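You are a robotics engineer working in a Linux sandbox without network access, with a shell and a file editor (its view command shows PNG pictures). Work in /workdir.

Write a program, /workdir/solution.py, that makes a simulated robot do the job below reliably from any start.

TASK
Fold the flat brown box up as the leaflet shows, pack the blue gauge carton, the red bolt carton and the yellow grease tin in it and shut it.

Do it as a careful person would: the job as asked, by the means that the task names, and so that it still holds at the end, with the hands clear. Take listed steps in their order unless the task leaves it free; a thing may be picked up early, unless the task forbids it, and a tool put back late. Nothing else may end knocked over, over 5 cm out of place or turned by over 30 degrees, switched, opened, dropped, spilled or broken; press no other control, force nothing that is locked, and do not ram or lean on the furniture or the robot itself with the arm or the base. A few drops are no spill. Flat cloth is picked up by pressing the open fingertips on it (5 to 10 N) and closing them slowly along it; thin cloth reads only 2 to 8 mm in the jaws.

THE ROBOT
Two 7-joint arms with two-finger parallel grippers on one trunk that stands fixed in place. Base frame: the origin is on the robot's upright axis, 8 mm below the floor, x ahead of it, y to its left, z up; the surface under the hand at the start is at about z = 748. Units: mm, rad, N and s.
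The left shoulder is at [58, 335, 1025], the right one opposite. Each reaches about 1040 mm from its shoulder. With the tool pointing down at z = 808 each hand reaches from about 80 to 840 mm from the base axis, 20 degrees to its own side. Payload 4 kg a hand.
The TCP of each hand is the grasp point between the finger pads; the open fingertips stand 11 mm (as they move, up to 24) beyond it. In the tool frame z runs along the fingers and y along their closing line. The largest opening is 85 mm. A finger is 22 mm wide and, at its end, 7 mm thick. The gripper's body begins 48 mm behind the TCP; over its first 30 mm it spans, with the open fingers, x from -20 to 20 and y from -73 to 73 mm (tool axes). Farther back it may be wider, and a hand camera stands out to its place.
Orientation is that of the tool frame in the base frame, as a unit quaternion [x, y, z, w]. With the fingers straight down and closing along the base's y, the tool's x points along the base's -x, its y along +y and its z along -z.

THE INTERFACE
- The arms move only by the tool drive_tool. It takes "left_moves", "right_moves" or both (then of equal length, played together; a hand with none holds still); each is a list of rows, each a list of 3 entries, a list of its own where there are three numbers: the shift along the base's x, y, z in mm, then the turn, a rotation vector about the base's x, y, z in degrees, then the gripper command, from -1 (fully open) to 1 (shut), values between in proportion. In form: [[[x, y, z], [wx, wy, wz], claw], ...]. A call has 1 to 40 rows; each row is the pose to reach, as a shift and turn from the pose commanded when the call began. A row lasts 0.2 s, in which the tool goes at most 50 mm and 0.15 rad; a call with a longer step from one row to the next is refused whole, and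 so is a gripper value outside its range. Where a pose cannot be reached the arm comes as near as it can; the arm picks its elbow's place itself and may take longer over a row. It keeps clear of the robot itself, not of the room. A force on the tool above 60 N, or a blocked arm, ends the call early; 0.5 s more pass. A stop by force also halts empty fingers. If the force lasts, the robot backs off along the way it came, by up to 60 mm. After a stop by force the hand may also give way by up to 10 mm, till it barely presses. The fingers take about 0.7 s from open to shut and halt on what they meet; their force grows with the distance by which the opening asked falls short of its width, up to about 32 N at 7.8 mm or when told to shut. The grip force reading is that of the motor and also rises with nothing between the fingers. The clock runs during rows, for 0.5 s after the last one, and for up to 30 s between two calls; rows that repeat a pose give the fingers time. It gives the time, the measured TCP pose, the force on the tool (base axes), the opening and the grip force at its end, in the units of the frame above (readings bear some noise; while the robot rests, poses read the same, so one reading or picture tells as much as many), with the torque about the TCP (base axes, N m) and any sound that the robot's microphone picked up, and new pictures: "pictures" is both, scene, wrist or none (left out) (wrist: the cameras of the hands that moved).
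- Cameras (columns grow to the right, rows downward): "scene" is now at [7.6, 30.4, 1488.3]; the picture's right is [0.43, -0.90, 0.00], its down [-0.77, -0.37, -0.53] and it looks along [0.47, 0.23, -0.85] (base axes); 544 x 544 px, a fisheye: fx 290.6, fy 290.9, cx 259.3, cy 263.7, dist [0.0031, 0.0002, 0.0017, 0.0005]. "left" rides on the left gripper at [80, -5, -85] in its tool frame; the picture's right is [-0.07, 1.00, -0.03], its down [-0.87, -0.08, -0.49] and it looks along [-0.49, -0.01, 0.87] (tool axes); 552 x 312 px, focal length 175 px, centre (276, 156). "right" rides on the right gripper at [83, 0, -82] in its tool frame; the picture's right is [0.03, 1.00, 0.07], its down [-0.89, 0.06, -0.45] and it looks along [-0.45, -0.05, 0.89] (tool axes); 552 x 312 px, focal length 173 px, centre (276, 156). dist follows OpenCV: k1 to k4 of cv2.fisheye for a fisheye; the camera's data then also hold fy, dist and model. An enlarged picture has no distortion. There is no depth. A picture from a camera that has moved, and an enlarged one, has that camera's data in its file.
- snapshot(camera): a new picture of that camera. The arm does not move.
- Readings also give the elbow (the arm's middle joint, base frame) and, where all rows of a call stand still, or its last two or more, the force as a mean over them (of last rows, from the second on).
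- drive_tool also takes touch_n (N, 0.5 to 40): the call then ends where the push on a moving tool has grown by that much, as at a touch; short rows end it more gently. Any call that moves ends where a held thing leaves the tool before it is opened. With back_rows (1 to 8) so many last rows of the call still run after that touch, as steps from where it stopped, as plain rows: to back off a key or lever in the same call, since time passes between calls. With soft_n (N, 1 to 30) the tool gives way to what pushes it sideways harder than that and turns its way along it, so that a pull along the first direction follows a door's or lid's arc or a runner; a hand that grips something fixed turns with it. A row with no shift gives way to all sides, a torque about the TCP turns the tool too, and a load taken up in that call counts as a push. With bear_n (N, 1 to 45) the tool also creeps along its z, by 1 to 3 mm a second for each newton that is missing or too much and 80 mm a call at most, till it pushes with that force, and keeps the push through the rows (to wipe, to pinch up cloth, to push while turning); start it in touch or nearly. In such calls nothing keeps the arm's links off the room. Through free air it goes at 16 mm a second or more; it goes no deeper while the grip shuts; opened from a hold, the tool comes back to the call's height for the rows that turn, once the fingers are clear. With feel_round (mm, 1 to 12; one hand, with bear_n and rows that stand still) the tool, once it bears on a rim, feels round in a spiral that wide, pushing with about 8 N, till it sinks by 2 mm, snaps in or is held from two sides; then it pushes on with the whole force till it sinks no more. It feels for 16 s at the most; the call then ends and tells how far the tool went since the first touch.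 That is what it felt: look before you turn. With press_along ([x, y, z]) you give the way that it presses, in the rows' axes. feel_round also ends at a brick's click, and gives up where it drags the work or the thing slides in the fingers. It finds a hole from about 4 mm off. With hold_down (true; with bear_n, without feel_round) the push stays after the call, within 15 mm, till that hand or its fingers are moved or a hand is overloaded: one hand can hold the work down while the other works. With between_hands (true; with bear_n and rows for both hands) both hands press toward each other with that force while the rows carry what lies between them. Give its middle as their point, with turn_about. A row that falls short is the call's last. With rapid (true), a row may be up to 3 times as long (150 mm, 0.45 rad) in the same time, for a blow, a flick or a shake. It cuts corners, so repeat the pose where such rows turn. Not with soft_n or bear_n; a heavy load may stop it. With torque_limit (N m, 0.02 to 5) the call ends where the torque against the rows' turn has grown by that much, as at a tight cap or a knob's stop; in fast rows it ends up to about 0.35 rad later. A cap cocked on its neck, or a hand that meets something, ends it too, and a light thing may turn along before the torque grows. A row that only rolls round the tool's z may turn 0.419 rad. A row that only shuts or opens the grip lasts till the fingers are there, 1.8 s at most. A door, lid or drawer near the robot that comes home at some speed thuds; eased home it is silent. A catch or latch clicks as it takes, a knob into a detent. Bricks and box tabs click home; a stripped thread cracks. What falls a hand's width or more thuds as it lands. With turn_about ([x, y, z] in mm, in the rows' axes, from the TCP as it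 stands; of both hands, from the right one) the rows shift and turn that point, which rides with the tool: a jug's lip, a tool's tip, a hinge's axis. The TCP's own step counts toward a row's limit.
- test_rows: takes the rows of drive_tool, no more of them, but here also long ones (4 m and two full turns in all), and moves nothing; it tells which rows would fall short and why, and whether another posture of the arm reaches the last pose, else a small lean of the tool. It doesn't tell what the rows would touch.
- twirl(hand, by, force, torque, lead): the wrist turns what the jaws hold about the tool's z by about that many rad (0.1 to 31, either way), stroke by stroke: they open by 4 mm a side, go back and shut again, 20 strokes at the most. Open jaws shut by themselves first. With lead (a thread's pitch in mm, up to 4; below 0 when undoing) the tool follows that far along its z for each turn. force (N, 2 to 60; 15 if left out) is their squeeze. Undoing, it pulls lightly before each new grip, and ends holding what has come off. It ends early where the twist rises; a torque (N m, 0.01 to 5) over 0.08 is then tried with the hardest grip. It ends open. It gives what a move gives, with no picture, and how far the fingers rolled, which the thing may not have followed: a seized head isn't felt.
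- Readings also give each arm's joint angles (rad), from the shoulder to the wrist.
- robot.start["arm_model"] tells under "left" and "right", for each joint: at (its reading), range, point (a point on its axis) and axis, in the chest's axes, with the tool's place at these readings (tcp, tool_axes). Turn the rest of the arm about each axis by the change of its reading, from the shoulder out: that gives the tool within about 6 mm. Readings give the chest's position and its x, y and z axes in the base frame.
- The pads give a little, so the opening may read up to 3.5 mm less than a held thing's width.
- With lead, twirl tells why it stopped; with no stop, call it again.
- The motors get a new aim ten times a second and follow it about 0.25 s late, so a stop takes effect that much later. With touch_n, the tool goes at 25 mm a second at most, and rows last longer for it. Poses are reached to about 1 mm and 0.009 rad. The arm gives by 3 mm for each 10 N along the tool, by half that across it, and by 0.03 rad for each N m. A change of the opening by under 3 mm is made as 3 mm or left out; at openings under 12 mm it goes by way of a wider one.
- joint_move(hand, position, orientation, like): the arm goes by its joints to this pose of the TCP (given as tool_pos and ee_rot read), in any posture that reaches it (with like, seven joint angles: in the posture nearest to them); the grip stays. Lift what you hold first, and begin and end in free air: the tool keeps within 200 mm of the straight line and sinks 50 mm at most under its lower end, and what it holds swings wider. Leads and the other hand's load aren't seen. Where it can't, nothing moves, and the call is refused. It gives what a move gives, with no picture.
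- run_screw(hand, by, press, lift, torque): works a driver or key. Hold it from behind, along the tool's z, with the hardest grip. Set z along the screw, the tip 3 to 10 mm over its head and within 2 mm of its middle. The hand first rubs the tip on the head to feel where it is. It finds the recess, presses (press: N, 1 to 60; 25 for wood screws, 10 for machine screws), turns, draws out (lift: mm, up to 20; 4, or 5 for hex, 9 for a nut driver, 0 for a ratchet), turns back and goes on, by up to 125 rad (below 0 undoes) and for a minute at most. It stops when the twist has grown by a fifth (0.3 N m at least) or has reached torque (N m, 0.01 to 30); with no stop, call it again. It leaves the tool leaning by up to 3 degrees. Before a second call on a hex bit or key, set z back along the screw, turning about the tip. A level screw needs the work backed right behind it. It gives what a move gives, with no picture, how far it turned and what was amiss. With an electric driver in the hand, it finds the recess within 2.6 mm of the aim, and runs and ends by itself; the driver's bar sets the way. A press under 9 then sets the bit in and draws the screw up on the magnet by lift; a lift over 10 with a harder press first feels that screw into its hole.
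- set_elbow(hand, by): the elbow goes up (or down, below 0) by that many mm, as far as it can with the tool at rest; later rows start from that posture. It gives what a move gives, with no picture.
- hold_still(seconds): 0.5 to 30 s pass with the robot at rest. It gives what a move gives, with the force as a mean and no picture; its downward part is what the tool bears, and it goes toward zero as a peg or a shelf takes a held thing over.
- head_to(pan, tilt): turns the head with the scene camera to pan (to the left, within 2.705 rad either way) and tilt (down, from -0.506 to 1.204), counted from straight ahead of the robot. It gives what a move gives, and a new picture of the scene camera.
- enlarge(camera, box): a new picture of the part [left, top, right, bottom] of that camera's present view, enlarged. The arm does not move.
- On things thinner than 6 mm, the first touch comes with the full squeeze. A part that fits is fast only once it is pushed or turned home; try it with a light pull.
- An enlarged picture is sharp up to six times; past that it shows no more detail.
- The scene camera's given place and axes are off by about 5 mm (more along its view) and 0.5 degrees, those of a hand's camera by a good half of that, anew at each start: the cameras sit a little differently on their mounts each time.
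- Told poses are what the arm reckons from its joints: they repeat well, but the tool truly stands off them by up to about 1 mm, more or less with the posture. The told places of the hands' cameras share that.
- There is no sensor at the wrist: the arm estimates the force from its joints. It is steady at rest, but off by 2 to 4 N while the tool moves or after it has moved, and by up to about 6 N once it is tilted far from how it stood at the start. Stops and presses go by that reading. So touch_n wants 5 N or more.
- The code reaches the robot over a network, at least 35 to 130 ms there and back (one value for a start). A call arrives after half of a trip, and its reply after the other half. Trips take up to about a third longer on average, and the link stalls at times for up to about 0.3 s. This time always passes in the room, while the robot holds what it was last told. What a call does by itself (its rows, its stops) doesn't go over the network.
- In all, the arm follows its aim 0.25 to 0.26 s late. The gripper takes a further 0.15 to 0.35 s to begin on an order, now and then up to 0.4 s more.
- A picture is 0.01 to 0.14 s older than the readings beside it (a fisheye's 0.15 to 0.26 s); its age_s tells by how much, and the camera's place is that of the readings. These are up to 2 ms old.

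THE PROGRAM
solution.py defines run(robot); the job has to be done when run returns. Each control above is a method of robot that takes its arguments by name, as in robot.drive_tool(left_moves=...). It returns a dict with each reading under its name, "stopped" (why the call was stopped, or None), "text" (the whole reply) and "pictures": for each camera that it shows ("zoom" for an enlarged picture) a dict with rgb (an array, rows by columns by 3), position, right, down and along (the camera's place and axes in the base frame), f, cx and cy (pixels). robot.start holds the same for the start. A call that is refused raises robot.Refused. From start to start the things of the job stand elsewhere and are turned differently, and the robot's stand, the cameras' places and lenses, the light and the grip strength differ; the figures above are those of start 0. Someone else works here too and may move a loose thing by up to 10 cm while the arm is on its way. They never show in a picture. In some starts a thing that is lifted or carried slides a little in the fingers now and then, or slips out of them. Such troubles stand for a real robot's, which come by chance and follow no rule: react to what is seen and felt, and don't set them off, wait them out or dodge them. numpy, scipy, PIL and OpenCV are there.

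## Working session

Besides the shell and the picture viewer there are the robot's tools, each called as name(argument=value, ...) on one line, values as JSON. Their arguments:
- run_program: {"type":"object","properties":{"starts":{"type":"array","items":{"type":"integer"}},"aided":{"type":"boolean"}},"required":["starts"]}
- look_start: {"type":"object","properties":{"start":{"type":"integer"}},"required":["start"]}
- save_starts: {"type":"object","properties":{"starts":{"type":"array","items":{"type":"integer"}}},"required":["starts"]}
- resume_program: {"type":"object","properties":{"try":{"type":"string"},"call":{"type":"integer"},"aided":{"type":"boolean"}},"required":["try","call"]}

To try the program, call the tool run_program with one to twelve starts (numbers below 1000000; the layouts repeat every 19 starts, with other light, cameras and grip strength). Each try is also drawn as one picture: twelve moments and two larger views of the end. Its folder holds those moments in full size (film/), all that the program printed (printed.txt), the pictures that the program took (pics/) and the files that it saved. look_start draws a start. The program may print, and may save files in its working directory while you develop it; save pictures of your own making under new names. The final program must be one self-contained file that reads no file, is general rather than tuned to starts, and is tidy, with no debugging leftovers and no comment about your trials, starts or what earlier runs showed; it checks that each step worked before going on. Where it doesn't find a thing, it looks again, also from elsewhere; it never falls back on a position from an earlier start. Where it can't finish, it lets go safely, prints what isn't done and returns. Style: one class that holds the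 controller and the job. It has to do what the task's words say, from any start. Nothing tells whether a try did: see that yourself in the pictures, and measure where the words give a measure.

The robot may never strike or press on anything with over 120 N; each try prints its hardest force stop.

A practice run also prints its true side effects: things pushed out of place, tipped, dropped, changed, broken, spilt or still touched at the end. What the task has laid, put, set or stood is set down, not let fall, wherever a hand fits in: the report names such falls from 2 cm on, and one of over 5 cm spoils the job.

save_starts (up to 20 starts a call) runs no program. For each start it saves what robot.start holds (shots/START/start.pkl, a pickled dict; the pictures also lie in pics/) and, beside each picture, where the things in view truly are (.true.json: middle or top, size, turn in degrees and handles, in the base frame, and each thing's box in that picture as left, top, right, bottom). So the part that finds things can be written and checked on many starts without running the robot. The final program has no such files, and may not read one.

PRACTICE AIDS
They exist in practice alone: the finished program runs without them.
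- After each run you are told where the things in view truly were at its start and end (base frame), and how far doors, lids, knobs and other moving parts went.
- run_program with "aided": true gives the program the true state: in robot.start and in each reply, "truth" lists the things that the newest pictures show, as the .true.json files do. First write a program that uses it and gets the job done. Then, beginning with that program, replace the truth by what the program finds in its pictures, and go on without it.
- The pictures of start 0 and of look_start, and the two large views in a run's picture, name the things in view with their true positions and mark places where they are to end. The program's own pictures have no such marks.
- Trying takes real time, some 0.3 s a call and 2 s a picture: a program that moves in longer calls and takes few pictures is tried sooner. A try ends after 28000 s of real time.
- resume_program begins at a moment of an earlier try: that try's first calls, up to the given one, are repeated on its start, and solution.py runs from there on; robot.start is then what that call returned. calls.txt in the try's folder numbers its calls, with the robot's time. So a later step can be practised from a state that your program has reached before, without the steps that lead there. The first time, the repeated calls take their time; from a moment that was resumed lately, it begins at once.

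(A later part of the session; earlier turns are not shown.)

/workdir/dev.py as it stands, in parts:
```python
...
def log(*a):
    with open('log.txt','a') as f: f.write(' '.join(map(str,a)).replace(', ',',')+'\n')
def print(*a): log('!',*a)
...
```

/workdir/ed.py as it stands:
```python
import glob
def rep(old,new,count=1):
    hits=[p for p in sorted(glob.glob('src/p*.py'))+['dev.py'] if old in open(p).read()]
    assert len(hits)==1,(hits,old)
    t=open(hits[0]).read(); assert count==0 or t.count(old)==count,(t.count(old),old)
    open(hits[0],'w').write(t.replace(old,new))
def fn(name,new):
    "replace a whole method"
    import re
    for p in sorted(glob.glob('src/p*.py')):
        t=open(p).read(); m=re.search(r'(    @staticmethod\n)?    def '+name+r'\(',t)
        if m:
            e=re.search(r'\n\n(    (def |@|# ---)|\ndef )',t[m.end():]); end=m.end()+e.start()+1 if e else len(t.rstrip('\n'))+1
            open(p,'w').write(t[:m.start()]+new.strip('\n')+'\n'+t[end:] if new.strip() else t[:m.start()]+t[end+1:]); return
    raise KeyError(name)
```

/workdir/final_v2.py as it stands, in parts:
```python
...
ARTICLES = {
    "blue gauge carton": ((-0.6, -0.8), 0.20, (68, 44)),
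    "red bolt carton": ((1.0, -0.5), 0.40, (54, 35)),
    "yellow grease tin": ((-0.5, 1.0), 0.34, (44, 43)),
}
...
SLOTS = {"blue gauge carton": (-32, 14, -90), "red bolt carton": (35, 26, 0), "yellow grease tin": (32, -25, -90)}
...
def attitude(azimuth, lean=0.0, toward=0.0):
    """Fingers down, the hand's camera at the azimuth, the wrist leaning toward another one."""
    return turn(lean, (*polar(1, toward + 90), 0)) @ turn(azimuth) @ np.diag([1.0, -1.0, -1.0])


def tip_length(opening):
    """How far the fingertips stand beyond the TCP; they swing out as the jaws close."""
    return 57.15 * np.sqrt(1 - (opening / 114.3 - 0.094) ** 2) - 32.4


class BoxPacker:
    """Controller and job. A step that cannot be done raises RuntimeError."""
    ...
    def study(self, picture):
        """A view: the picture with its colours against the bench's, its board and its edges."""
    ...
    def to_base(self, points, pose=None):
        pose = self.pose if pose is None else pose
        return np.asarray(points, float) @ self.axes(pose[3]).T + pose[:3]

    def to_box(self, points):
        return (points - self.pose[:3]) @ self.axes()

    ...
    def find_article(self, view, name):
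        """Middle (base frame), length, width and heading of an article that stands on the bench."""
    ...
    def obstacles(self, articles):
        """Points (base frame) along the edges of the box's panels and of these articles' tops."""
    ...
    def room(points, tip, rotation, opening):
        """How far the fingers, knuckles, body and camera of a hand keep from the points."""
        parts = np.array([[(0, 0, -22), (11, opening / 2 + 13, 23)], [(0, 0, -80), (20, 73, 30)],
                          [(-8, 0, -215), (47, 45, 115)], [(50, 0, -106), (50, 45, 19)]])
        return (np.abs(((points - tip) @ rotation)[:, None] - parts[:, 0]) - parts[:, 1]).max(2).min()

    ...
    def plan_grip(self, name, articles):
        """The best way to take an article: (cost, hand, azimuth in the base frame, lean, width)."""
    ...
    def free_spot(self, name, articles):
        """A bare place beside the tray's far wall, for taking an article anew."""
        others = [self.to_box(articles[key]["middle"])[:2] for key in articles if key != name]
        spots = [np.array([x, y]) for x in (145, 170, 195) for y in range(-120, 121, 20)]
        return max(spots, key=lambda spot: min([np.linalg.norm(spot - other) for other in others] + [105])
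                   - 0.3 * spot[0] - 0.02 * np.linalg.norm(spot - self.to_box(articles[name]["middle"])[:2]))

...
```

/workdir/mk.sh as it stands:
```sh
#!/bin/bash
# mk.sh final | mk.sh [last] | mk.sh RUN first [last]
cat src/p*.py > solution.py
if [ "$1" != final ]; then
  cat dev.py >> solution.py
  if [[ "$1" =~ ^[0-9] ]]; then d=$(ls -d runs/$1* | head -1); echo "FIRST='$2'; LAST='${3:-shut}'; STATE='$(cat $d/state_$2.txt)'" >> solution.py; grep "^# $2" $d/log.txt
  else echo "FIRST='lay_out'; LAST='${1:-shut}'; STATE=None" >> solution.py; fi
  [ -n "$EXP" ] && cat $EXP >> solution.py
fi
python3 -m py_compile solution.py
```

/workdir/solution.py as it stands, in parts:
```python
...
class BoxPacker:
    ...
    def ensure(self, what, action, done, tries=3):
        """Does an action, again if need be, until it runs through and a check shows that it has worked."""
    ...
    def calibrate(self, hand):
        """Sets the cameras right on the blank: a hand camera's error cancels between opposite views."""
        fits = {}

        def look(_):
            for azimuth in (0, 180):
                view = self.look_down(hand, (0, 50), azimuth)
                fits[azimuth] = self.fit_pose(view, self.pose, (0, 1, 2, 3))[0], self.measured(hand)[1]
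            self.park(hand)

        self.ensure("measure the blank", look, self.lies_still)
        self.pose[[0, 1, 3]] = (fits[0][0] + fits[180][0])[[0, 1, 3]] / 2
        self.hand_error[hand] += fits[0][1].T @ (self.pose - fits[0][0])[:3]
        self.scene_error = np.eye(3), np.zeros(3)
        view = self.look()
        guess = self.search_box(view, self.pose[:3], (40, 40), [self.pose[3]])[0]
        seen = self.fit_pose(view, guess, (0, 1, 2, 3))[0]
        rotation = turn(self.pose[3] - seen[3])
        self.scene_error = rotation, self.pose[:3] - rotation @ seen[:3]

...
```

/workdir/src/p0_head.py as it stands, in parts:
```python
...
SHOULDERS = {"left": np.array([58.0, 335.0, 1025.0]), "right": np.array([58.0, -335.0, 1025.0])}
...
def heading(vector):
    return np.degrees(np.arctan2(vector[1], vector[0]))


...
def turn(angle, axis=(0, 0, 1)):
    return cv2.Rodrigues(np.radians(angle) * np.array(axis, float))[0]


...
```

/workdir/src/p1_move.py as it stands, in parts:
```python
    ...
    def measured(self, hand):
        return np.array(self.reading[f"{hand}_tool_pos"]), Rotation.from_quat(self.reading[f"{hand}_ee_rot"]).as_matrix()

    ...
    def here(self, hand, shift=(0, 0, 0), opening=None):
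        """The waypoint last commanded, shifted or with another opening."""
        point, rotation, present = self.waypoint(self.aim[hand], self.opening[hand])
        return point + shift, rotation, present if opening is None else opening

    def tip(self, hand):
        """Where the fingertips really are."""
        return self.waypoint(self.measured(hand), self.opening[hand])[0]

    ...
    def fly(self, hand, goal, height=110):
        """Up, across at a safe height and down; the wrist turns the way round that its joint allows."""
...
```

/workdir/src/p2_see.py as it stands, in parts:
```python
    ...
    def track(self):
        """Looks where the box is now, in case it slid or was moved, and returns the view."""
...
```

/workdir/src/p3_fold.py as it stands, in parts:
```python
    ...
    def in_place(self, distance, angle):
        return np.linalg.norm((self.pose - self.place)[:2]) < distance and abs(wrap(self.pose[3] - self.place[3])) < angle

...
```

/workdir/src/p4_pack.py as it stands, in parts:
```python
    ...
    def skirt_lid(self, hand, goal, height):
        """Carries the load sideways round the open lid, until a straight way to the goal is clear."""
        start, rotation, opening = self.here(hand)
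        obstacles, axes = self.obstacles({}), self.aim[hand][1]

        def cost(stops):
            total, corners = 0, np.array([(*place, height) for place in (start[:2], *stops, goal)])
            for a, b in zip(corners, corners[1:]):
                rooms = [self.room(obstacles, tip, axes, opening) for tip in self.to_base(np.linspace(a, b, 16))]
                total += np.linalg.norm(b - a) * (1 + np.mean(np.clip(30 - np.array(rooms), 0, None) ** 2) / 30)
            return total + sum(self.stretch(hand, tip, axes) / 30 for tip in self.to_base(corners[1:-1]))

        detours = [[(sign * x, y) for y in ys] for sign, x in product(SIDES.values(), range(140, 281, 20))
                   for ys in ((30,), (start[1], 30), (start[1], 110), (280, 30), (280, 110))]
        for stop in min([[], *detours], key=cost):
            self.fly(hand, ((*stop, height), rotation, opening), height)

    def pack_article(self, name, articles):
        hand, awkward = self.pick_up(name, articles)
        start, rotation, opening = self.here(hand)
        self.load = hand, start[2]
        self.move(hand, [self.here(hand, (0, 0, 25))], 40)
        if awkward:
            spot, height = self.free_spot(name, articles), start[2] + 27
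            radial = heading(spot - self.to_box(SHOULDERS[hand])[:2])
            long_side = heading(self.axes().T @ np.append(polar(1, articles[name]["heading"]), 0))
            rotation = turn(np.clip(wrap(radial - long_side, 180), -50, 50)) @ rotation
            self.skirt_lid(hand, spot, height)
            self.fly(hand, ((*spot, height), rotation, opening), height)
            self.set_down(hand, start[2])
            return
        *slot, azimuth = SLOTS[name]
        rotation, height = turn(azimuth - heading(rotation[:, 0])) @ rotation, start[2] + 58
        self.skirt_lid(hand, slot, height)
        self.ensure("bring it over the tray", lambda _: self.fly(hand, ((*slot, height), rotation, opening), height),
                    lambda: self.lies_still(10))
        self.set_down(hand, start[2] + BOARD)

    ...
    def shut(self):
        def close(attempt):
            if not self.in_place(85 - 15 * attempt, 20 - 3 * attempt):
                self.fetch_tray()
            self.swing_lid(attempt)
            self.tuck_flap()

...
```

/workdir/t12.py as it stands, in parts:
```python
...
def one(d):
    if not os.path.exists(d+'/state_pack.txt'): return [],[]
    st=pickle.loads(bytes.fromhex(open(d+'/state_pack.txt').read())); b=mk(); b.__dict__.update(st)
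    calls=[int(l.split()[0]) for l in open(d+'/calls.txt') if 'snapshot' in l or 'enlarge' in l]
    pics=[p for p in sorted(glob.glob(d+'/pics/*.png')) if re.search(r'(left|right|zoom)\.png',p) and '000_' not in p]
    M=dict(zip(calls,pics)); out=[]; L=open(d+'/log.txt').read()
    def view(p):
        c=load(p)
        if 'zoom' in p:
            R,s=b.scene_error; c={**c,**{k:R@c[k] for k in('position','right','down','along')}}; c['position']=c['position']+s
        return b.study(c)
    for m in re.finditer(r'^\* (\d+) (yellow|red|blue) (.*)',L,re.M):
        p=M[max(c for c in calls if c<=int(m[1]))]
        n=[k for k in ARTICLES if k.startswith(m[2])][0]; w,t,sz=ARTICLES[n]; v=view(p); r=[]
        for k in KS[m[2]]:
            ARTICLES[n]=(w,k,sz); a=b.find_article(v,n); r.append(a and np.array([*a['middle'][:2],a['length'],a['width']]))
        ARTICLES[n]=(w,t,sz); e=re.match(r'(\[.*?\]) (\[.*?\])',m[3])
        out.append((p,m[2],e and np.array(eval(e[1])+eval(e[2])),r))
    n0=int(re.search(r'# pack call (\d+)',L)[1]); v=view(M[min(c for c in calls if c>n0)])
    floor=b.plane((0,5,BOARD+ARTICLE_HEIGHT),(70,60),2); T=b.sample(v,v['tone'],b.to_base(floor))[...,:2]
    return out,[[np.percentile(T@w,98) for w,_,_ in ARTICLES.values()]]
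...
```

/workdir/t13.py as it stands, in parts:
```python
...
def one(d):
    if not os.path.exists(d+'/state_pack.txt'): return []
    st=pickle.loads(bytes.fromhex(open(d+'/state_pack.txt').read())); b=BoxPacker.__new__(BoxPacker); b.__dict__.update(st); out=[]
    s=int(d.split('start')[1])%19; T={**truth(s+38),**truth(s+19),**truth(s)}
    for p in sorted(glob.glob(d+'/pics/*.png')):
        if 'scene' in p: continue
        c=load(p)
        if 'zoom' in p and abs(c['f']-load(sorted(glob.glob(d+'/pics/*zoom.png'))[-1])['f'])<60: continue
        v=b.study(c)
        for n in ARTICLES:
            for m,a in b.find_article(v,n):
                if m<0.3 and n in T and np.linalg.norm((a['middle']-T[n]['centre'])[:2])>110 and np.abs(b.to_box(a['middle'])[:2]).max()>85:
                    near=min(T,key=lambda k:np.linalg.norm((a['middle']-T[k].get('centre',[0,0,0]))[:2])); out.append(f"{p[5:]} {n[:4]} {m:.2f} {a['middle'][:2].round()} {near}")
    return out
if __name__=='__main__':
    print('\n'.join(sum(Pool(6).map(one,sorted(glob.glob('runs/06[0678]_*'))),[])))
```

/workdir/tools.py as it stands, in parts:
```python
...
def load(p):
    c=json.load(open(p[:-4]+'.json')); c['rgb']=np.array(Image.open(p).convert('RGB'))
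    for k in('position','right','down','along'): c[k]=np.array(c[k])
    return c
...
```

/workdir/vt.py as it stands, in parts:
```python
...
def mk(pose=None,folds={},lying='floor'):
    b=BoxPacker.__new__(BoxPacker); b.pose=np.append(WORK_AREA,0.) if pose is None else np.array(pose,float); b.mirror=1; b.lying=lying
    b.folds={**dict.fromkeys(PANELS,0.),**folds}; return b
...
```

```bash
cd /workdir && python3 - <<'E'
from ed import *
rep("if not self.in_place(85 - 15 * attempt, 20 - 3 * attempt):","if not self.in_place(60, 16):")
E
./mk.sh final; cat vt.py | head -20; cat > t14.py <<'E'
# offline: grips (old vs new) and carry routes
from vt import *
import re,pickle,os,importlib.util,time
from multiprocessing import Pool
sp=importlib.util.spec_from_file_location('old2','final_v2.py'); O=importlib.util.module_from_spec(sp); sp.loader.exec_module(O)
def one(d):
    if not os.path.exists(d+'/state_pack.txt'): return []
    st=pickle.loads(bytes.fromhex(open(d+'/state_pack.txt').read())); b=mk(); b.__dict__.update(st)
    n0=int(re.search(r'# pack call (\d+)',open(d+'/log.txt').read())[1]); A={}; out=[]
    for f in [p for p in sorted(glob.glob(d+'/pics/*zoom.png')) if int(os.path.basename(p)[:3])>n0]+sorted(glob.glob(d+'/pics/*zoom.png'))[:1]:
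        v=b.study(load(f))
        for n in ARTICLES:
            a=b.find_article(v,n)
            if a and n not in A and np.abs(b.to_box(a['middle'])[:2]).max()>85: A[n]=a
        if len(A)==3: break
    for n in [n for n in ARTICLES if n in A]:
        g0=O.BoxPacker.plan_grip(b,n,A); g=b.plan_grip(n,A)
        if not g: out.append(f'{d[5:]} {n[:4]} none'); continue
        _,hand,az,lean,w=g; R=attitude(az,lean,az+180); tip=A[n]['middle']+(0,0,32)
        b.aim={hand:(tip-R[:,2]*tip_length(w),R)}; b.opening={hand:w}; stops=[]; b.fly=lambda h,g,z: stops.append(g[0][:2])
        awk=lean>25 or w>A[n]['width']; goal,h=(b.free_spot(n,A),35) if awk else (SLOTS[n][:2],65)
        t=time.process_time(); b.skirt_lid(hand,goal,h); t=time.process_time()-t
        s=b.to_box(tip)[:2]; ob=b.obstacles({}); ob=ob[ob[:,2]>b.pose[2]+(0 if awk else 52)]
        def mr(st):
            c=np.array([(*p,h) for p in (s,*st,goal)]); return int(min(b.room(ob,p,R,w) for a,e in zip(c,c[1:]) for p in b.to_base(np.linspace(a,e,30))))
        old=[(np.sign(s[0])*175,30)] if s[1]>60 and not awk else []
        if stops or old or g0[1:]!=g[1:] or mr(stops)<25: out.append(f"{d[5:]} {n[:4]} {s.astype(int).tolist()} {hand[0]} {int(az)%360} {lean} c{g[0]:.0f} {'AWK' if awk else ''} old {mr(old)} new {mr(stops)} {np.int32(stops).tolist()} "+(f'WAS {g0[1][0]} {int(g0[2])%360} {g0[3]} c{g0[0]:.0f}' if g0[1:]!=g[1:] else ''))
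        del A[n]
    return out
if __name__=='__main__':
    print('\n'.join(sum(Pool(6).map(one,sorted(glob.glob('runs/069_*')+glob.glob('runs/07[0268]_*'))),[])).replace(', ',','))
E
python3 t14.py
```

```text
import time
from lay import *
src=''.join(open(f).read() for f in sorted(glob.glob('src/p*.py')))
exec(src)
def mk(pose=None,folds={},lying='floor'):
    b=BoxPacker.__new__(BoxPacker); b.pose=np.append(WORK_AREA,0.) if pose is None else np.array(pose,float); b.mirror=1; b.lying=lying
    b.folds={**dict.fromkeys(PANELS,0.),**folds}; return b
def draw(b,v,k=1):
    im=cv2.resize(v['rgb'],None,fx=k,fy=k)
    for p in b.project(v,b.to_base(b.edge_pieces(v,b.folds,PANELS).mean(1))): im[np.clip(int((p[1]+.5)*k),0,im.shape[0]-1),np.clip(int((p[0]+.5)*k),0,im.shape[1]-1)]=(0,255,255)
    return im
069_start38 blue [266,44] r 79 24 c7  old 46 new 49 [[180,30]] 
069_start38 red  [216,217] l 14 10 c5  old 24 new 24 [[160,30]] 
069_start51 blue [232,91] l 0 17 c10 AWK old 2 new 2 [] 
069_start51 red  [182,-192] r 352 10 c5  old 34 new 22 [[140,30]] 
069_start51 yell [225,255] l 345 17 c6  old 30 new 24 [[160,30]] 
069_start54 yell [133,-168] r 15 10 c5  old 66 new 42 [[180,30]] 
069_start56 blue [207,135] r 82 10 c6  old 34 new 28 [[160,30]] 
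069_start56 red  [151,-122] l 295 10 c5  old 52 new 35 [[160,30]] 
069_start61 red  [253,157] l 348 17 c10 AWK old -6 new -3 [[200,157],[200,110]] 
069_start63 blue [166,-170] r 335 10 c5  old 46 new 19 [[160,30]] 
069_start63 red  [187,222] l 270 10 c6  old 25 new 28 [[180,30]] 
069_start65 blue [226,-92] r 15 24 c11 AWK old 23 new 23 [] 
069_start65 red  [183,145] l 351 10 c5  old 18 new 18 [[140,30]] 
069_start65 yell [189,-191] r 15 17 c6  old 61 new 29 [[160,30]] 
069_start66 blue [249,155] r 26 10 c5  old 27 new 26 [[160,30]] 
069_start66 red  [281,45] r 45 10 c6  old 27 new 29 [[240,30]] 
069_start66 yell [106,287] l 345 10 c4  old -5 new 10 [[180,287],[180,30]] 
069_start68 blue [178,164] l 34 10 c5  old 20 new 20 [[180,30]] 
069_start68 yell [168,-134] r 15 10 c4  old 58 new 30 [[160,30]] 
069_start69 blue [56,-214] r 329 10 c5  old 41 new 19 [[-160,-214],[-160,30]] 
069_start69 red  [179,98] l 18 10 c6  old 24 new 24 [[160,30]] 
069_start69 yell [168,-116] r 15 10 c5  old 56 new 27 [[140,30]] 
070_start51 blue [233,124] l 359 17 c10 AWK old -3 new -3 [[200,124],[200,110]] 
070_start51 red  [197,-161] r 352 10 c5  old 35 new 23 [[140,30]] 
070_start51 yell [217,287] l 345 17 c6  old 25 new 27 [[180,30]] 
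070_start58 blue [193,-79] r 53 10 c5  old 44 new 34 [[140,30]] 
070_start58 red  [152,-183] r 83 10 c5  old 51 new 46 [[140,30]] 
070_start58 yell [252,44] l 345 10 c5  old 34 new 33 [[200,30]] 
070_start59 blue [226,-130] r 91 10 c6  old 53 new 46 [[180,30]] 
070_start59 yell [163,226] l 330 10 c5  old 13 new 17 [[200,226],[200,30]] 
070_start64 blue [212,74] r 4 10 c5  old 26 new 24 [[140,30]] 
070_start64 red  [226,-45] r 98 10 c6  old 45 new 45 [[140,30]] 
070_start64 yell [180,201] l 345 10 c5  old 29 new 29 [[160,30]] 
070_start65 blue [222,-93] r 15 24 c11 AWK old 23 new 23 [] 
070_start65 red  [181,145] l 351 10 c5  old 19 new 17 [[140,30]] 
070_start65 yell [185,-191] r 15 17 c6  old 62 new 28 [[160,30]] 
070_start75 blue [209,142] r 81 10 c6  old 35 new 29 [[160,30]] 
070_start75 red  [159,-118] l 294 10 c5  old 52 new 39 [[140,30]] 
072_start54 yell [128,-165] r 15 10 c5  old 64 new 42 [[180,30]] 
072_start60 blue [253,47] l 332 10 c6  old 19 new 19 [[140,30]] 
072_start60 red  [201,143] l 6 10 c5  old 23 new 23 [[160,30]] 
072_start60 yell [286,317] l 0 10 c5  old 31 new 28 [[160,30]] 
072_start62 blue [166,141] l 342 10 c7  old 19 new 19 [[140,30]] 
072_start62 red  [202,230] l 319 10 c5  old 20 new 20 [[200,30]] 
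072_start71 blue [284,134] l 353 17 c6  old 21 new 23 [[260,30]] 
072_start71 red  [100,-183] r 308 10 c5  old 25 new 19 [[180,30]] 
072_start71 yell [287,218] l 345 17 c6  old 28 new 26 [[160,30]] 
072_start74 blue [231,12] r 48 10 c6  old 37 new 33 [[160,30]] 
072_start74 red  [265,-105] r 335 10 c6  old 29 new 17 [[140,30]] 
072_start74 yell [147,151] l 225 10 c7  old 5 new 5 [[180,151],[180,30]] WAS l 225 17 c7
072_start84 blue [208,-84] r 15 17 c10 AWK old 22 new 22 [] 
072_start84 red  [140,144] l 349 10 c34  old 16 new 16 [[140,30]] 
072_start94 blue [223,153] r 82 10 c6  old 33 new 28 [[160,30]] 
072_start94 red  [177,-109] l 294 10 c5  old 53 new 38 [[160,30]] 
072_start94 yell [223,15] l 330 10 c5  old 44 new 38 [[180,30]] 
076_start72 blue [211,244] l 308 10 c5  old 25 new 26 [[180,30]] 
076_start72 red  [194,-106] r 301 10 c5  old 30 new 30 [[160,30]] 
076_start72 yell [257,98] l 330 10 c5  old 36 new 37 [[180,30]] 
076_start95 blue [257,55] r 79 24 c7  old 40 new 49 [[180,30]] 
076_start95 red  [205,226] l 14 10 c5  old 24 new 25 [[180,30]] 
076_start96 blue [178,-74] r 52 10 c5  old 44 new 33 [[140,30]] 
076_start96 red  [141,-175] r 84 10 c5  old 50 new 46 [[160,30]] 
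076_start96 yell [238,54] l 345 10 c5  old 31 new 30 [[180,30]] 
078_start105 blue [220,54] r 34 17 c6  old 25 new 31 [[180,30]] 
078_start105 red  [188,150] l 295 10 c6  old 20 new 22 [[200,150],[200,30]] 
078_start105 yell [114,342] l 0 10 c5  old 1 new 27 [[180,280],[180,30]] 
```

```bash
cd /workdir && python3 - <<'E'
from ed import *
rep('''        obstacles, axes = self.obstacles({}), self.aim[hand][1]
''','''        obstacles, axes = self.obstacles({}), self.aim[hand][1]
        obstacles = obstacles[obstacles[:, 2] > self.pose[2] + height - 12]
''')
fn('free_spot','''    def free_spot(self, hand, name, articles):
        """A bare place beside the tray's far wall, for taking an article anew."""
        others = [self.to_box(articles[key]["middle"])[:2] for key in articles if key != name]
        obstacles = self.obstacles({})

        def merit(spot):
            room = self.room(obstacles, self.to_base((*spot, 20)), self.aim[hand][1], self.opening[hand])
            return (min([np.linalg.norm(spot - other) for other in others] + [105]) + 1.5 * min(room, 20)
                    - 0.3 * spot[0] - 0.02 * np.linalg.norm(spot - self.tip(hand)[:2]))

        return max((np.array([x, y]) for x in (145, 170, 195) for y in range(-120, 121, 20)), key=merit)
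''')
rep("self.free_spot(name, articles), start[2] + 27","self.free_spot(hand, name, articles), start[2] + 27")
E
sed -i 's/b.free_spot(n,A)/b.free_spot(hand,n,A)/; s/stops=\[\]; b.fly/b.tip=lambda h: b.to_box(tip); stops=[]; b.fly/; s/if stops or old or g0/if stops or awk or g0/; s/mr(stops)<25/mr(stops)<16/; s/{.AWK. if awk else ..}/{goal if awk else chr(32)}/' t14.py; python3 t14.py
```

```text
069_start38 red  [216,217] l 14 10 c5   old 24 new 24 [[160,30]] 
069_start51 blue [232,91] l 0 17 c10 [145  20] old 23 new 23 [] 
069_start51 yell [225,255] l 345 17 c6   old 30 new 30 [[180,30]] 
069_start56 blue [207,135] r 82 10 c6   old 34 new 28 [[160,30]] 
069_start61 red  [253,157] l 348 17 c10 [145  40] old 17 new 25 [[160,30]] 
069_start63 red  [187,222] l 270 10 c6   old 25 new 28 [[180,30]] 
069_start65 blue [226,-92] r 15 24 c11 [145  20] old 25 new 25 [] 
069_start65 red  [183,145] l 351 10 c5   old 18 new 18 [[140,30]] 
069_start66 blue [249,155] r 26 10 c5   old 27 new 26 [[160,30]] 
069_start66 yell [106,287] l 345 10 c4   old -5 new 10 [[180,287],[180,30]] 
069_start68 blue [178,164] l 34 10 c5   old 20 new 20 [[180,30]] 
069_start69 red  [179,98] l 18 10 c6   old 24 new 24 [[160,30]] 
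070_start51 blue [233,124] l 359 17 c10 [145  20] old 23 new 22 [[160,30]] 
070_start51 yell [217,287] l 345 17 c6   old 25 new 27 [[180,30]] 
070_start59 yell [163,226] l 330 10 c5   old 13 new 17 [[200,226],[200,110]] 
070_start64 blue [212,74] r 4 10 c5   old 26 new 26 [[180,30]] 
070_start64 yell [180,201] l 345 10 c5   old 29 new 29 [[160,30]] 
070_start65 blue [222,-93] r 15 24 c11 [145  20] old 25 new 25 [] 
070_start65 red  [181,145] l 351 10 c5   old 19 new 17 [[140,30]] 
070_start75 blue [209,142] r 81 10 c6   old 35 new 29 [[160,30]] 
072_start60 blue [253,47] l 332 10 c6   old 19 new 19 [[200,30]] 
072_start60 red  [201,143] l 6 10 c5   old 23 new 23 [[160,30]] 
072_start60 yell [286,317] l 0 10 c5   old 31 new 28 [[160,30]] 
072_start62 blue [166,141] l 342 10 c7   old 19 new 19 [[160,30]] 
072_start62 red  [202,230] l 319 10 c5   old 20 new 20 [[180,30]] 
072_start71 blue [284,134] l 353 17 c6   old 21 new 22 [[200,30]] 
072_start71 yell [287,218] l 345 17 c6   old 28 new 26 [[160,30]] 
072_start74 yell [147,151] l 225 10 c7   old 5 new 5 [[180,151],[180,30]] WAS l 225 17 c7
072_start84 blue [208,-84] r 15 17 c10 [145  20] old 22 new 22 [] 
072_start84 red  [140,144] l 349 10 c34   old 16 new 16 [[140,30]] 
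072_start94 blue [223,153] r 82 10 c6   old 33 new 28 [[160,30]] 
076_start72 blue [211,244] l 308 10 c5   old 25 new 26 [[180,30]] 
076_start95 red  [205,226] l 14 10 c5   old 24 new 25 [[180,30]] 
078_start105 red  [188,150] l 295 10 c6   old 20 new 22 [[200,150],[200,110]] 
078_start105 yell [114,342] l 0 10 c5   old 1 new 27 [[180,280],[180,30]] 
```

```bash
cd /workdir && cat > exp2.py <<'E'
def exp(s):
    hand='left'; s.place=np.array([500,8,s.pose[2],-4.])
    s.aim={h:s.measured(h) for h in SHOULDERS}; s.opening['left']=s.reading['left_gripper_width']-4; s.opening['right']=s.reading['right_gripper_width']
    s.track(); start,rotation,opening=s.here(hand); h=start[2]+35; s.load=hand,start[2]-22
    s.skirt_lid(hand,(32,-25),h)
    s.fly(hand,((32,-25,h),turn(-90-heading(rotation[:,0]))@rotation,opening),h); s.track()
E
EXP=exp2.py ./mk.sh 078_start105 pack
```

```text
# pack call 255 t 710.3
```

resume_program(try="077_start105", call=344, aided=true)

```text
start 105: the program ran to its end; ended at 888 s after 5 calls; force stops 0; side effects: kit grease is still touched; picture: runs/080_start105/film.png
truly, at the start (base frame, mm): flat brown box middle [495.0, -21.0, 732.0], turned 20.0 degrees; blue gauge carton middle [734.0, 43.0, 740.0], turned -145.0 degrees; flat brown box inside top [495.0, -19.0, 734.0], turned 20.0 degrees; red bolt carton middle [710.0, 134.0, 741.0], turned -64.0 degrees; yellow grease tin middle [642.0, 334.0, 740.0], turned 26.0 degrees; flat brown box left side middle [396.0, -56.0, 732.0], turned to 0.0 degrees (shut 90.0, open 0.0); flat brown box left front ear middle [429.0, -148.0, 732.0], turned to -0.0 degrees (shut 90.0, open 0.0); flat brown box front wall middle [527.0, -111.0, 732.0], turned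 to -0.0 degrees (shut 90.0, open 0.0); flat brown box right lid wing middle [521.0, 188.0, 732.0], turned to 0.0 degrees (shut 90.0, open 0.0); flat brown box wall top middle [537.0, -136.0, 732.0], turned to -0.0 degrees (shut 90.0, open 0.0); flat brown box lid flap middle [404.0, 234.0, 732.0], turned to 0.0 degrees (shut 90.0, open 0.0); flat brown box inner wall middle [545.0, -161.0, 732.0], turned to 0.0 degrees (shut 90.0, open 0.0); flat brown box left back ear middle [365.0, 33.0, 732.0], turned to 0.0 degrees (shut 90.0, open 0.0); flat brown box back wall middle [463.0, 69.0, 732.0], turned to -0.0 degrees (shut 90.0, open 0.0); flat brown box lid middle [433.0, 153.0, 732.0], turned to 0.0 degrees (shut 90.0, open 0.0); flat brown box right side middle [594.0, 14.0, 732.0], turned to -0.0 degrees (shut 90.0, open 0.0)
truly, at the end (base frame, mm): flat brown box middle [523.0, 9.0, 732.0], turned -3.0 degrees; blue gauge carton middle [492.0, 27.0, 743.0], turned 87.0 degrees; flat brown box inside top [523.0, 11.0, 734.0], turned -3.0 degrees; red bolt carton middle [560.0, 34.0, 744.0], turned -3.0 degrees; yellow grease tin middle [553.0, -16.0, 800.0], turned -67.0 degrees; flat brown box wall top middle [519.0, -59.0, 780.0], turned to 82.1 degrees (shut 90.0, open 0.0); flat brown box inner wall middle [519.0, -55.0, 757.0], turned to 97.0 degrees (shut 90.0, open 0.0); flat brown box right side middle [605.0, 5.0, 756.0], turned to 88.8 degrees (shut 90.0, open 0.0); flat brown box front wall middle [519.0, -62.0, 756.0], turned to 89.4 degrees (shut 90.0, open 0.0); flat brown box right back ear middle [583.0, 77.0, 756.0], turned to 84.4 degrees (shut 90.0, open 0.0); flat brown box left front ear middle [466.0, -56.0, 756.0], turned to 89.6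 degrees (shut 90.0, open 0.0); flat brown box left side middle [441.0, 14.0, 756.0], turned to 88.8 degrees (shut 90.0, open 0.0); flat brown box back wall middle [528.0, 99.0, 747.0], turned to 38.7 degrees (shut 90.0, open 0.0); flat brown box left back ear middle [472.0, 83.0, 756.0], turned to 84.4 degrees (shut 90.0, open 0.0); flat brown box right lid wing middle [607.0, 154.0, 821.0], turned to 96.2 degrees (shut 90.0, open 0.0); flat brown box lid middle [532.0, 168.0, 805.0], turned to 2.3 degrees (shut 90.0, open 0.0)
truly, parts that move: flat brown box left side turns from 90 (shut) to 0 (open) degrees: 0 at the start, 0 to 88.8 on the way, 88.8 at the end; flat brown box left front ear turns from 90 (shut) to 0 (open) degrees: -0 at the start, -0 to 89.6 on the way, 89.6 at the end; flat brown box front wall turns from 90 (shut) to 0 (open) degrees: -0 at the start, -0 to 89.4 on the way, 89.4 at the end; flat brown box right lid wing turns from 90 (shut) to 0 (open) degrees: 0 at the start, 0 to 96.2 on the way, 96.2 at the end; flat brown box wall top turns from 90 (shut) to 0 (open) degrees: -0 at the start, -0 to 82.1 on the way, 82.1 at the end; flat brown box lid flap turns from 90 (shut) to 0 (open) degrees: 0 at the start, 0 to 45.5 on the way, 45.5 at the end; flat brown box inner wall turns from 90 (shut) to 0 (open) degrees: 0 at the start, 0 to 97 on the way, 97 at the end; flat brown box left back ear turns from 90 (shut) to 0 (open) degrees: 0 at the start, 0 to 84.4 on the way, 84.4 at the end
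```

```bash
cd /workdir && cat runs/080_start105/log.txt | cut -c1-200; cat > exp2.py <<'E'
def exp(s):
    s.place=np.array([500,8,s.pose[2],-4.]); s.pose[[0,1,3]]=401,-73,-24
    s.aim={h:s.measured(h) for h in SHOULDERS}; s.opening={h:s.reading[h+'_gripper_width'] for h in SHOULDERS}
    s.track(); BoxPacker.shut(s)
E
EXP=exp2.py ./mk.sh 078_start105 pack
```

```text
  fit [522.7,8.6,730.8,-2.8] 0.51
  fit [522.7,8.6,730.8,-2.8] 0.51
* 256 track [-0.3,-0.4,0.3] 0.2
  257 fly l [179.5,280.0,62.9] F [1,1,-1] [1,1,-1] w 45.6 20.5 Rs=89 LBe=84 RBe=84 B=39 Lid=2 Lw=94 Rw=96 Fl=46 box=[523,9,732],-3,0  [18,54,29,69,-28,52,13]
  258 fly l [180.4,30.1,63.1] F [1,1,0] [1,1,-1] w 45.6 20.1 F=89 T=82 I=97  [38,62,32,51,-27,63,-13]
  259 fly l [31.7,-24.8,63.6] F [1,0,0] [1,1,-1] w 45.6 21.2 Ls=89  [32,48,4,76,-15,51,72]
  fit [522.5,8.4,730.8,-2.9] 0.51
  fit [522.5,8.4,730.8,-2.9] 0.51
* 260 track [-0.5,-0.6,0.3] 0.1
# end 260 887.6 Rs=89 LBe=84 RBe=84 B=39 Lid=2 Lw=94 Rw=96 Fl=46 box=[523,9,732],-3,0 F=89 T=82 I=97 Ls=89
# pack call 255 t 710.3
```

resume_program(try="077_start105", call=355, aided=true)

```text
start 105: the program ran to its end; ended at 975 s after 31 calls; force stops 0; side effects: none; picture: runs/081_start105/film.png
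truly, at the start (base frame, mm): flat brown box middle [495.0, -21.0, 732.0], turned 20.0 degrees; blue gauge carton middle [734.0, 43.0, 740.0], turned -145.0 degrees; flat brown box inside top [495.0, -19.0, 734.0], turned 20.0 degrees; red bolt carton middle [710.0, 134.0, 741.0], turned -64.0 degrees; yellow grease tin middle [642.0, 334.0, 740.0], turned 26.0 degrees; flat brown box left side middle [396.0, -56.0, 732.0], turned to 0.0 degrees (shut 90.0, open 0.0); flat brown box left front ear middle [429.0, -148.0, 732.0], turned to -0.0 degrees (shut 90.0, open 0.0); flat brown box front wall middle [527.0, -111.0, 732.0], turned to -0.0 degrees (shut 90.0, open 0.0); flat brown box right lid wing middle [521.0, 188.0, 732.0], turned to 0.0 degrees (shut 90.0, open 0.0); flat brown box wall top middle [537.0, -136.0, 732.0], turned to -0.0 degrees (shut 90.0, open 0.0); flat brown box lid flap middle [404.0, 234.0, 732.0], turned to 0.0 degrees (shut 90.0, open 0.0); flat brown box inner wall middle [545.0, -161.0, 732.0], turned to 0.0 degrees (shut 90.0, open 0.0); flat brown box left back ear middle [365.0, 33.0, 732.0], turned to 0.0 degrees (shut 90.0, open 0.0); flat brown box back wall middle [463.0, 69.0, 732.0], turned to -0.0 degrees (shut 90.0, open 0.0); flat brown box lid middle [433.0, 153.0, 732.0], turned to 0.0 degrees (shut 90.0, open 0.0); flat brown box right side middle [594.0, 14.0, 732.0], turned to -0.0 degrees (shut 90.0, open 0.0)
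truly, at the end (base frame, mm): flat brown box middle [500.0, 7.0, 732.0], turned -4.0 degrees; flat brown box inside top [500.0, 9.0, 734.0], turned -4.0 degrees; yellow grease tin middle [531.0, -23.0, 743.0], turned -69.0 degrees; yellow towel middle [413.0, 586.0, 755.0], its own corners [[435.0, 598.0, 733.0], [475.0, 657.0, 748.0], [458.0, 654.0, 789.0], [396.0, 432.0, 739.0]], 23% lying open; lantern handle middle [689.0, -432.0, 878.0], turned -55.0 degrees; red tray middle [589.0, -268.0, 746.0], turned -143.0 degrees; lantern hood middle [689.0, -432.0, 832.0], turned -55.0 degrees; orange lantern middle [670.0, -445.0, 804.0], turned -55.0 degrees; flat brown box wall top middle [495.0, -61.0, 780.0], turned to 80.2 degrees (shut 90.0, open 0.0); flat brown box back wall middle [505.0, 80.0, 756.0], turned to 87.4 degrees (shut 90.0, open 0.0); flat brown box front wall middle [495.0, -64.0, 756.0], turned to 89.5 degrees (shut 90.0, open 0.0); flat brown box inner wall middle [495.0, -57.0, 757.0], turned to 98.8 degrees (shut 90.0, open 0.0); flat brown box lid flap middle [496.0, -53.0, 759.0], turned to 86.3 degrees (shut 90.0, open 0.0); flat brown box left lid wing middle [424.0, 17.0, 761.0], turned to 93.0 degrees (shut 90.0, open 0.0); corroded battery middle [701.0, -577.0, 784.0], turned -83.0 degrees; flat brown box lid middle [500.0, 15.0, 778.0], turned to 93.3 degrees (shut 90.0, open 0.0)
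truly, parts that move: flat brown box left side turns from 90 (shut) to 0 (open) degrees: 0 at the start, 0 to 89.3 on the way, 89.3 at the end; flat brown box left front ear turns from 90 (shut) to 0 (open) degrees: -0 at the start, -0 to 89.6 on the way, 89.6 at the end; flat brown box front wall turns from 90 (shut) to 0 (open) degrees: -0 at the start, -0 to 89.8 on the way, 89.5 at the end; flat brown box right lid wing turns from 90 (shut) to 0 (open) degrees: 0 at the start, 0 to 96.3 on the way, 95.2 at the end; flat brown box wall top turns from 90 (shut) to 0 (open) degrees: -0 at the start, -0 to 82.1 on the way, 80.2 at the end; flat brown box lid flap turns from 90 (shut) to 0 (open) degrees: 0 at the start, 0 to 95.3 on the way, 86.3 at the end; flat brown box inner wall turns from 90 (shut) to 0 (open) degrees: 0 at the start, 0 to 98.8 on the way, 98.8 at the end; flat brown box left back ear turns from 90 (shut) to 0 (open) degrees: 0 at the start, 0 to 90 on the way, 89.5 at the end
```

```bash
cd /workdir && grep -v "  fit" runs/081_start105/log.txt | cut -c1-200
```

```text
* 256 track [1.0,-0.8,0.3] -0.2
  257 fly r [0.0,-68.9,61.4] F [2,0,0] [1,0,0] w 34.0  Ls=89 Rs=89 LFe=90 LBe=85 RBe=85 F=89 T=82 I=97 B=44 Lid=4 Rw=96 box=[401,-73,732],-24,0  [49,30,24,119,-22,34,-33]
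  258 fetch_tray r [-0.1,-68.9,27.1] F [0,-1,0] [1,0,0] w 34.0    
  259 fetch_tray r [-0.1,-69.1,27.4] F [0,-1,-1] [1,-1,0] w 9.7  F=90 I=99 B=43 box=[400,-74,732],-24,0  
  260 slide_to_place r [79.6,50.1,27.5] F [-1,-1,2] [1,-1,0] w 9.7  B=42 Lid=3 Fl=46 box=[499,8,732],-4,0  
  261 jaws 30 30.4 0.1
  262 fly r [-73.8,-382.4,221.1] F [1,1,-1] [-1,-1,0] w 30.4  Lw=94 box=[499,7,732],-4,0  [17,9,28,110,-5,60,13]
* 263 track [0.2,-0.2,0.3] 0.2
  264 fly r [-0.6,-77.4,48.2] F [1,0,0] [1,-1,1] w 22.4  T=80  [5,47,3,112,-78,48,62]
  265 swing_lid r [0.2,-77.3,40.8] F [-2,-3,11] [1,-1,1] w 22.8  box=[499,8,732],-4,0  
* 266 track [0.2,-1.0,0.3] 0.0
  267 fly l [-0.0,275.6,64.4] F [-1,0,2] [-2,-2,11] w 0.0    [-11,55,20,91,-57,81,66]
  268 swing_lid l [-0.6,77.0,128.1] F [-2,0,3] [-2,-2,11] w 0.0  LBe=89 B=84 Lid=8 Fl=45  
  269 swing_lid l [0.3,44.3,63.7] F [-1,0,3] [-1,-2,11] w 78.8  LBe=90 RBe=90 B=90 Lid=56 box=[499,7,732],-4,0  
  270 tuck_flap r [-0.2,-123.9,83.4] F [0,-1,0] [-1,1,3] w 34.4    
  271 tuck_flap l [0.3,39.7,52.1] F [-1,1,2] [0,-1,0] w 78.8  Lid=68 box=[499,6,732],-4,0  
  272 tuck_flap r [0.7,-67.9,52.1] F [0,-7,2] [0,3,1] w 34.9  LBe=89 RBe=89 B=86 Lid=77 Fl=95 box=[500,9,732],-4,0  
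  273 tuck_flap l [0.6,40.4,47.8] F [0,3,4] [-1,-6,2] w 82.0  Lid=81 Lw=93 Fl=92  
  274 tuck_flap l [0.6,39.7,45.5] F [-1,5,5] [-3,-5,2] w 82.0  Lid=82  
  275 tuck_flap l [0.5,40.1,44.1] F [0,5,7] [-3,-4,1] w 80.4    
  276 tuck_flap l [1.0,39.4,43.8] F [-1,4,9] [0,-3,-1] w 79.9  Lid=83 box=[500,8,732],-4,0  
! TXT 277 tuck_flap stopped in row 3 (left hand): the held thing left the tool; the commanded pose is now the measured one
  278 tuck_flap r [-0.2,-149.0,73.2] F [-1,0,1] [0,1,2] w 34.4  B=87 Lid=85 Fl=91 box=[499,6,732],-4,0  
  279 tuck_flap l [0.7,38.7,33.8] F [-1,-2,5] [-1,0,1] w 79.7  LBe=90 RBe=90 Lid=93 Rw=95 Fl=86 box=[500,7,732],-4,0  
  280 tuck_flap l [0.5,44.1,63.3] F [0,0,1] [-2,-1,0] w 79.2    
  281 fly l [-124.1,353.6,232.0] F [2,0,0] [-2,0,1] w 79.2    [38,11,53,111,-10,61,19]
  283 fly r [-72.4,-382.0,222.0] F [0,0,0] [1,0,-2] w 34.4    [14,9,24,110,-4,60,11]
* also [88]
* 285 fold lid 94 None
* 286 track [-0.8,0.2,0.3] 0.5
* 286 fold lid 93 None
# end 286 972.9 Ls=89 Rs=89 LFe=90 LBe=90 RBe=90 F=90 T=80 I=99 B=87 Lid=93 Rw=95 box=[500,7,732],-4,0 Fl=86 Lw=93
```

```bash
cd /workdir && python3 - <<'E'
from ed import *
rep('self.ensure("measure the blank", look, self.lies_still)','self.ensure("measure the blank", look, self.lies_still, 5)')
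E
./mk.sh final && cp solution.py final_v3.py; python3 -m pyflakes solution.py 2>&1 | head; awk 'length>130' solution.py | wc -l
```

```text
python3.13: No module named pyflakes
1
```

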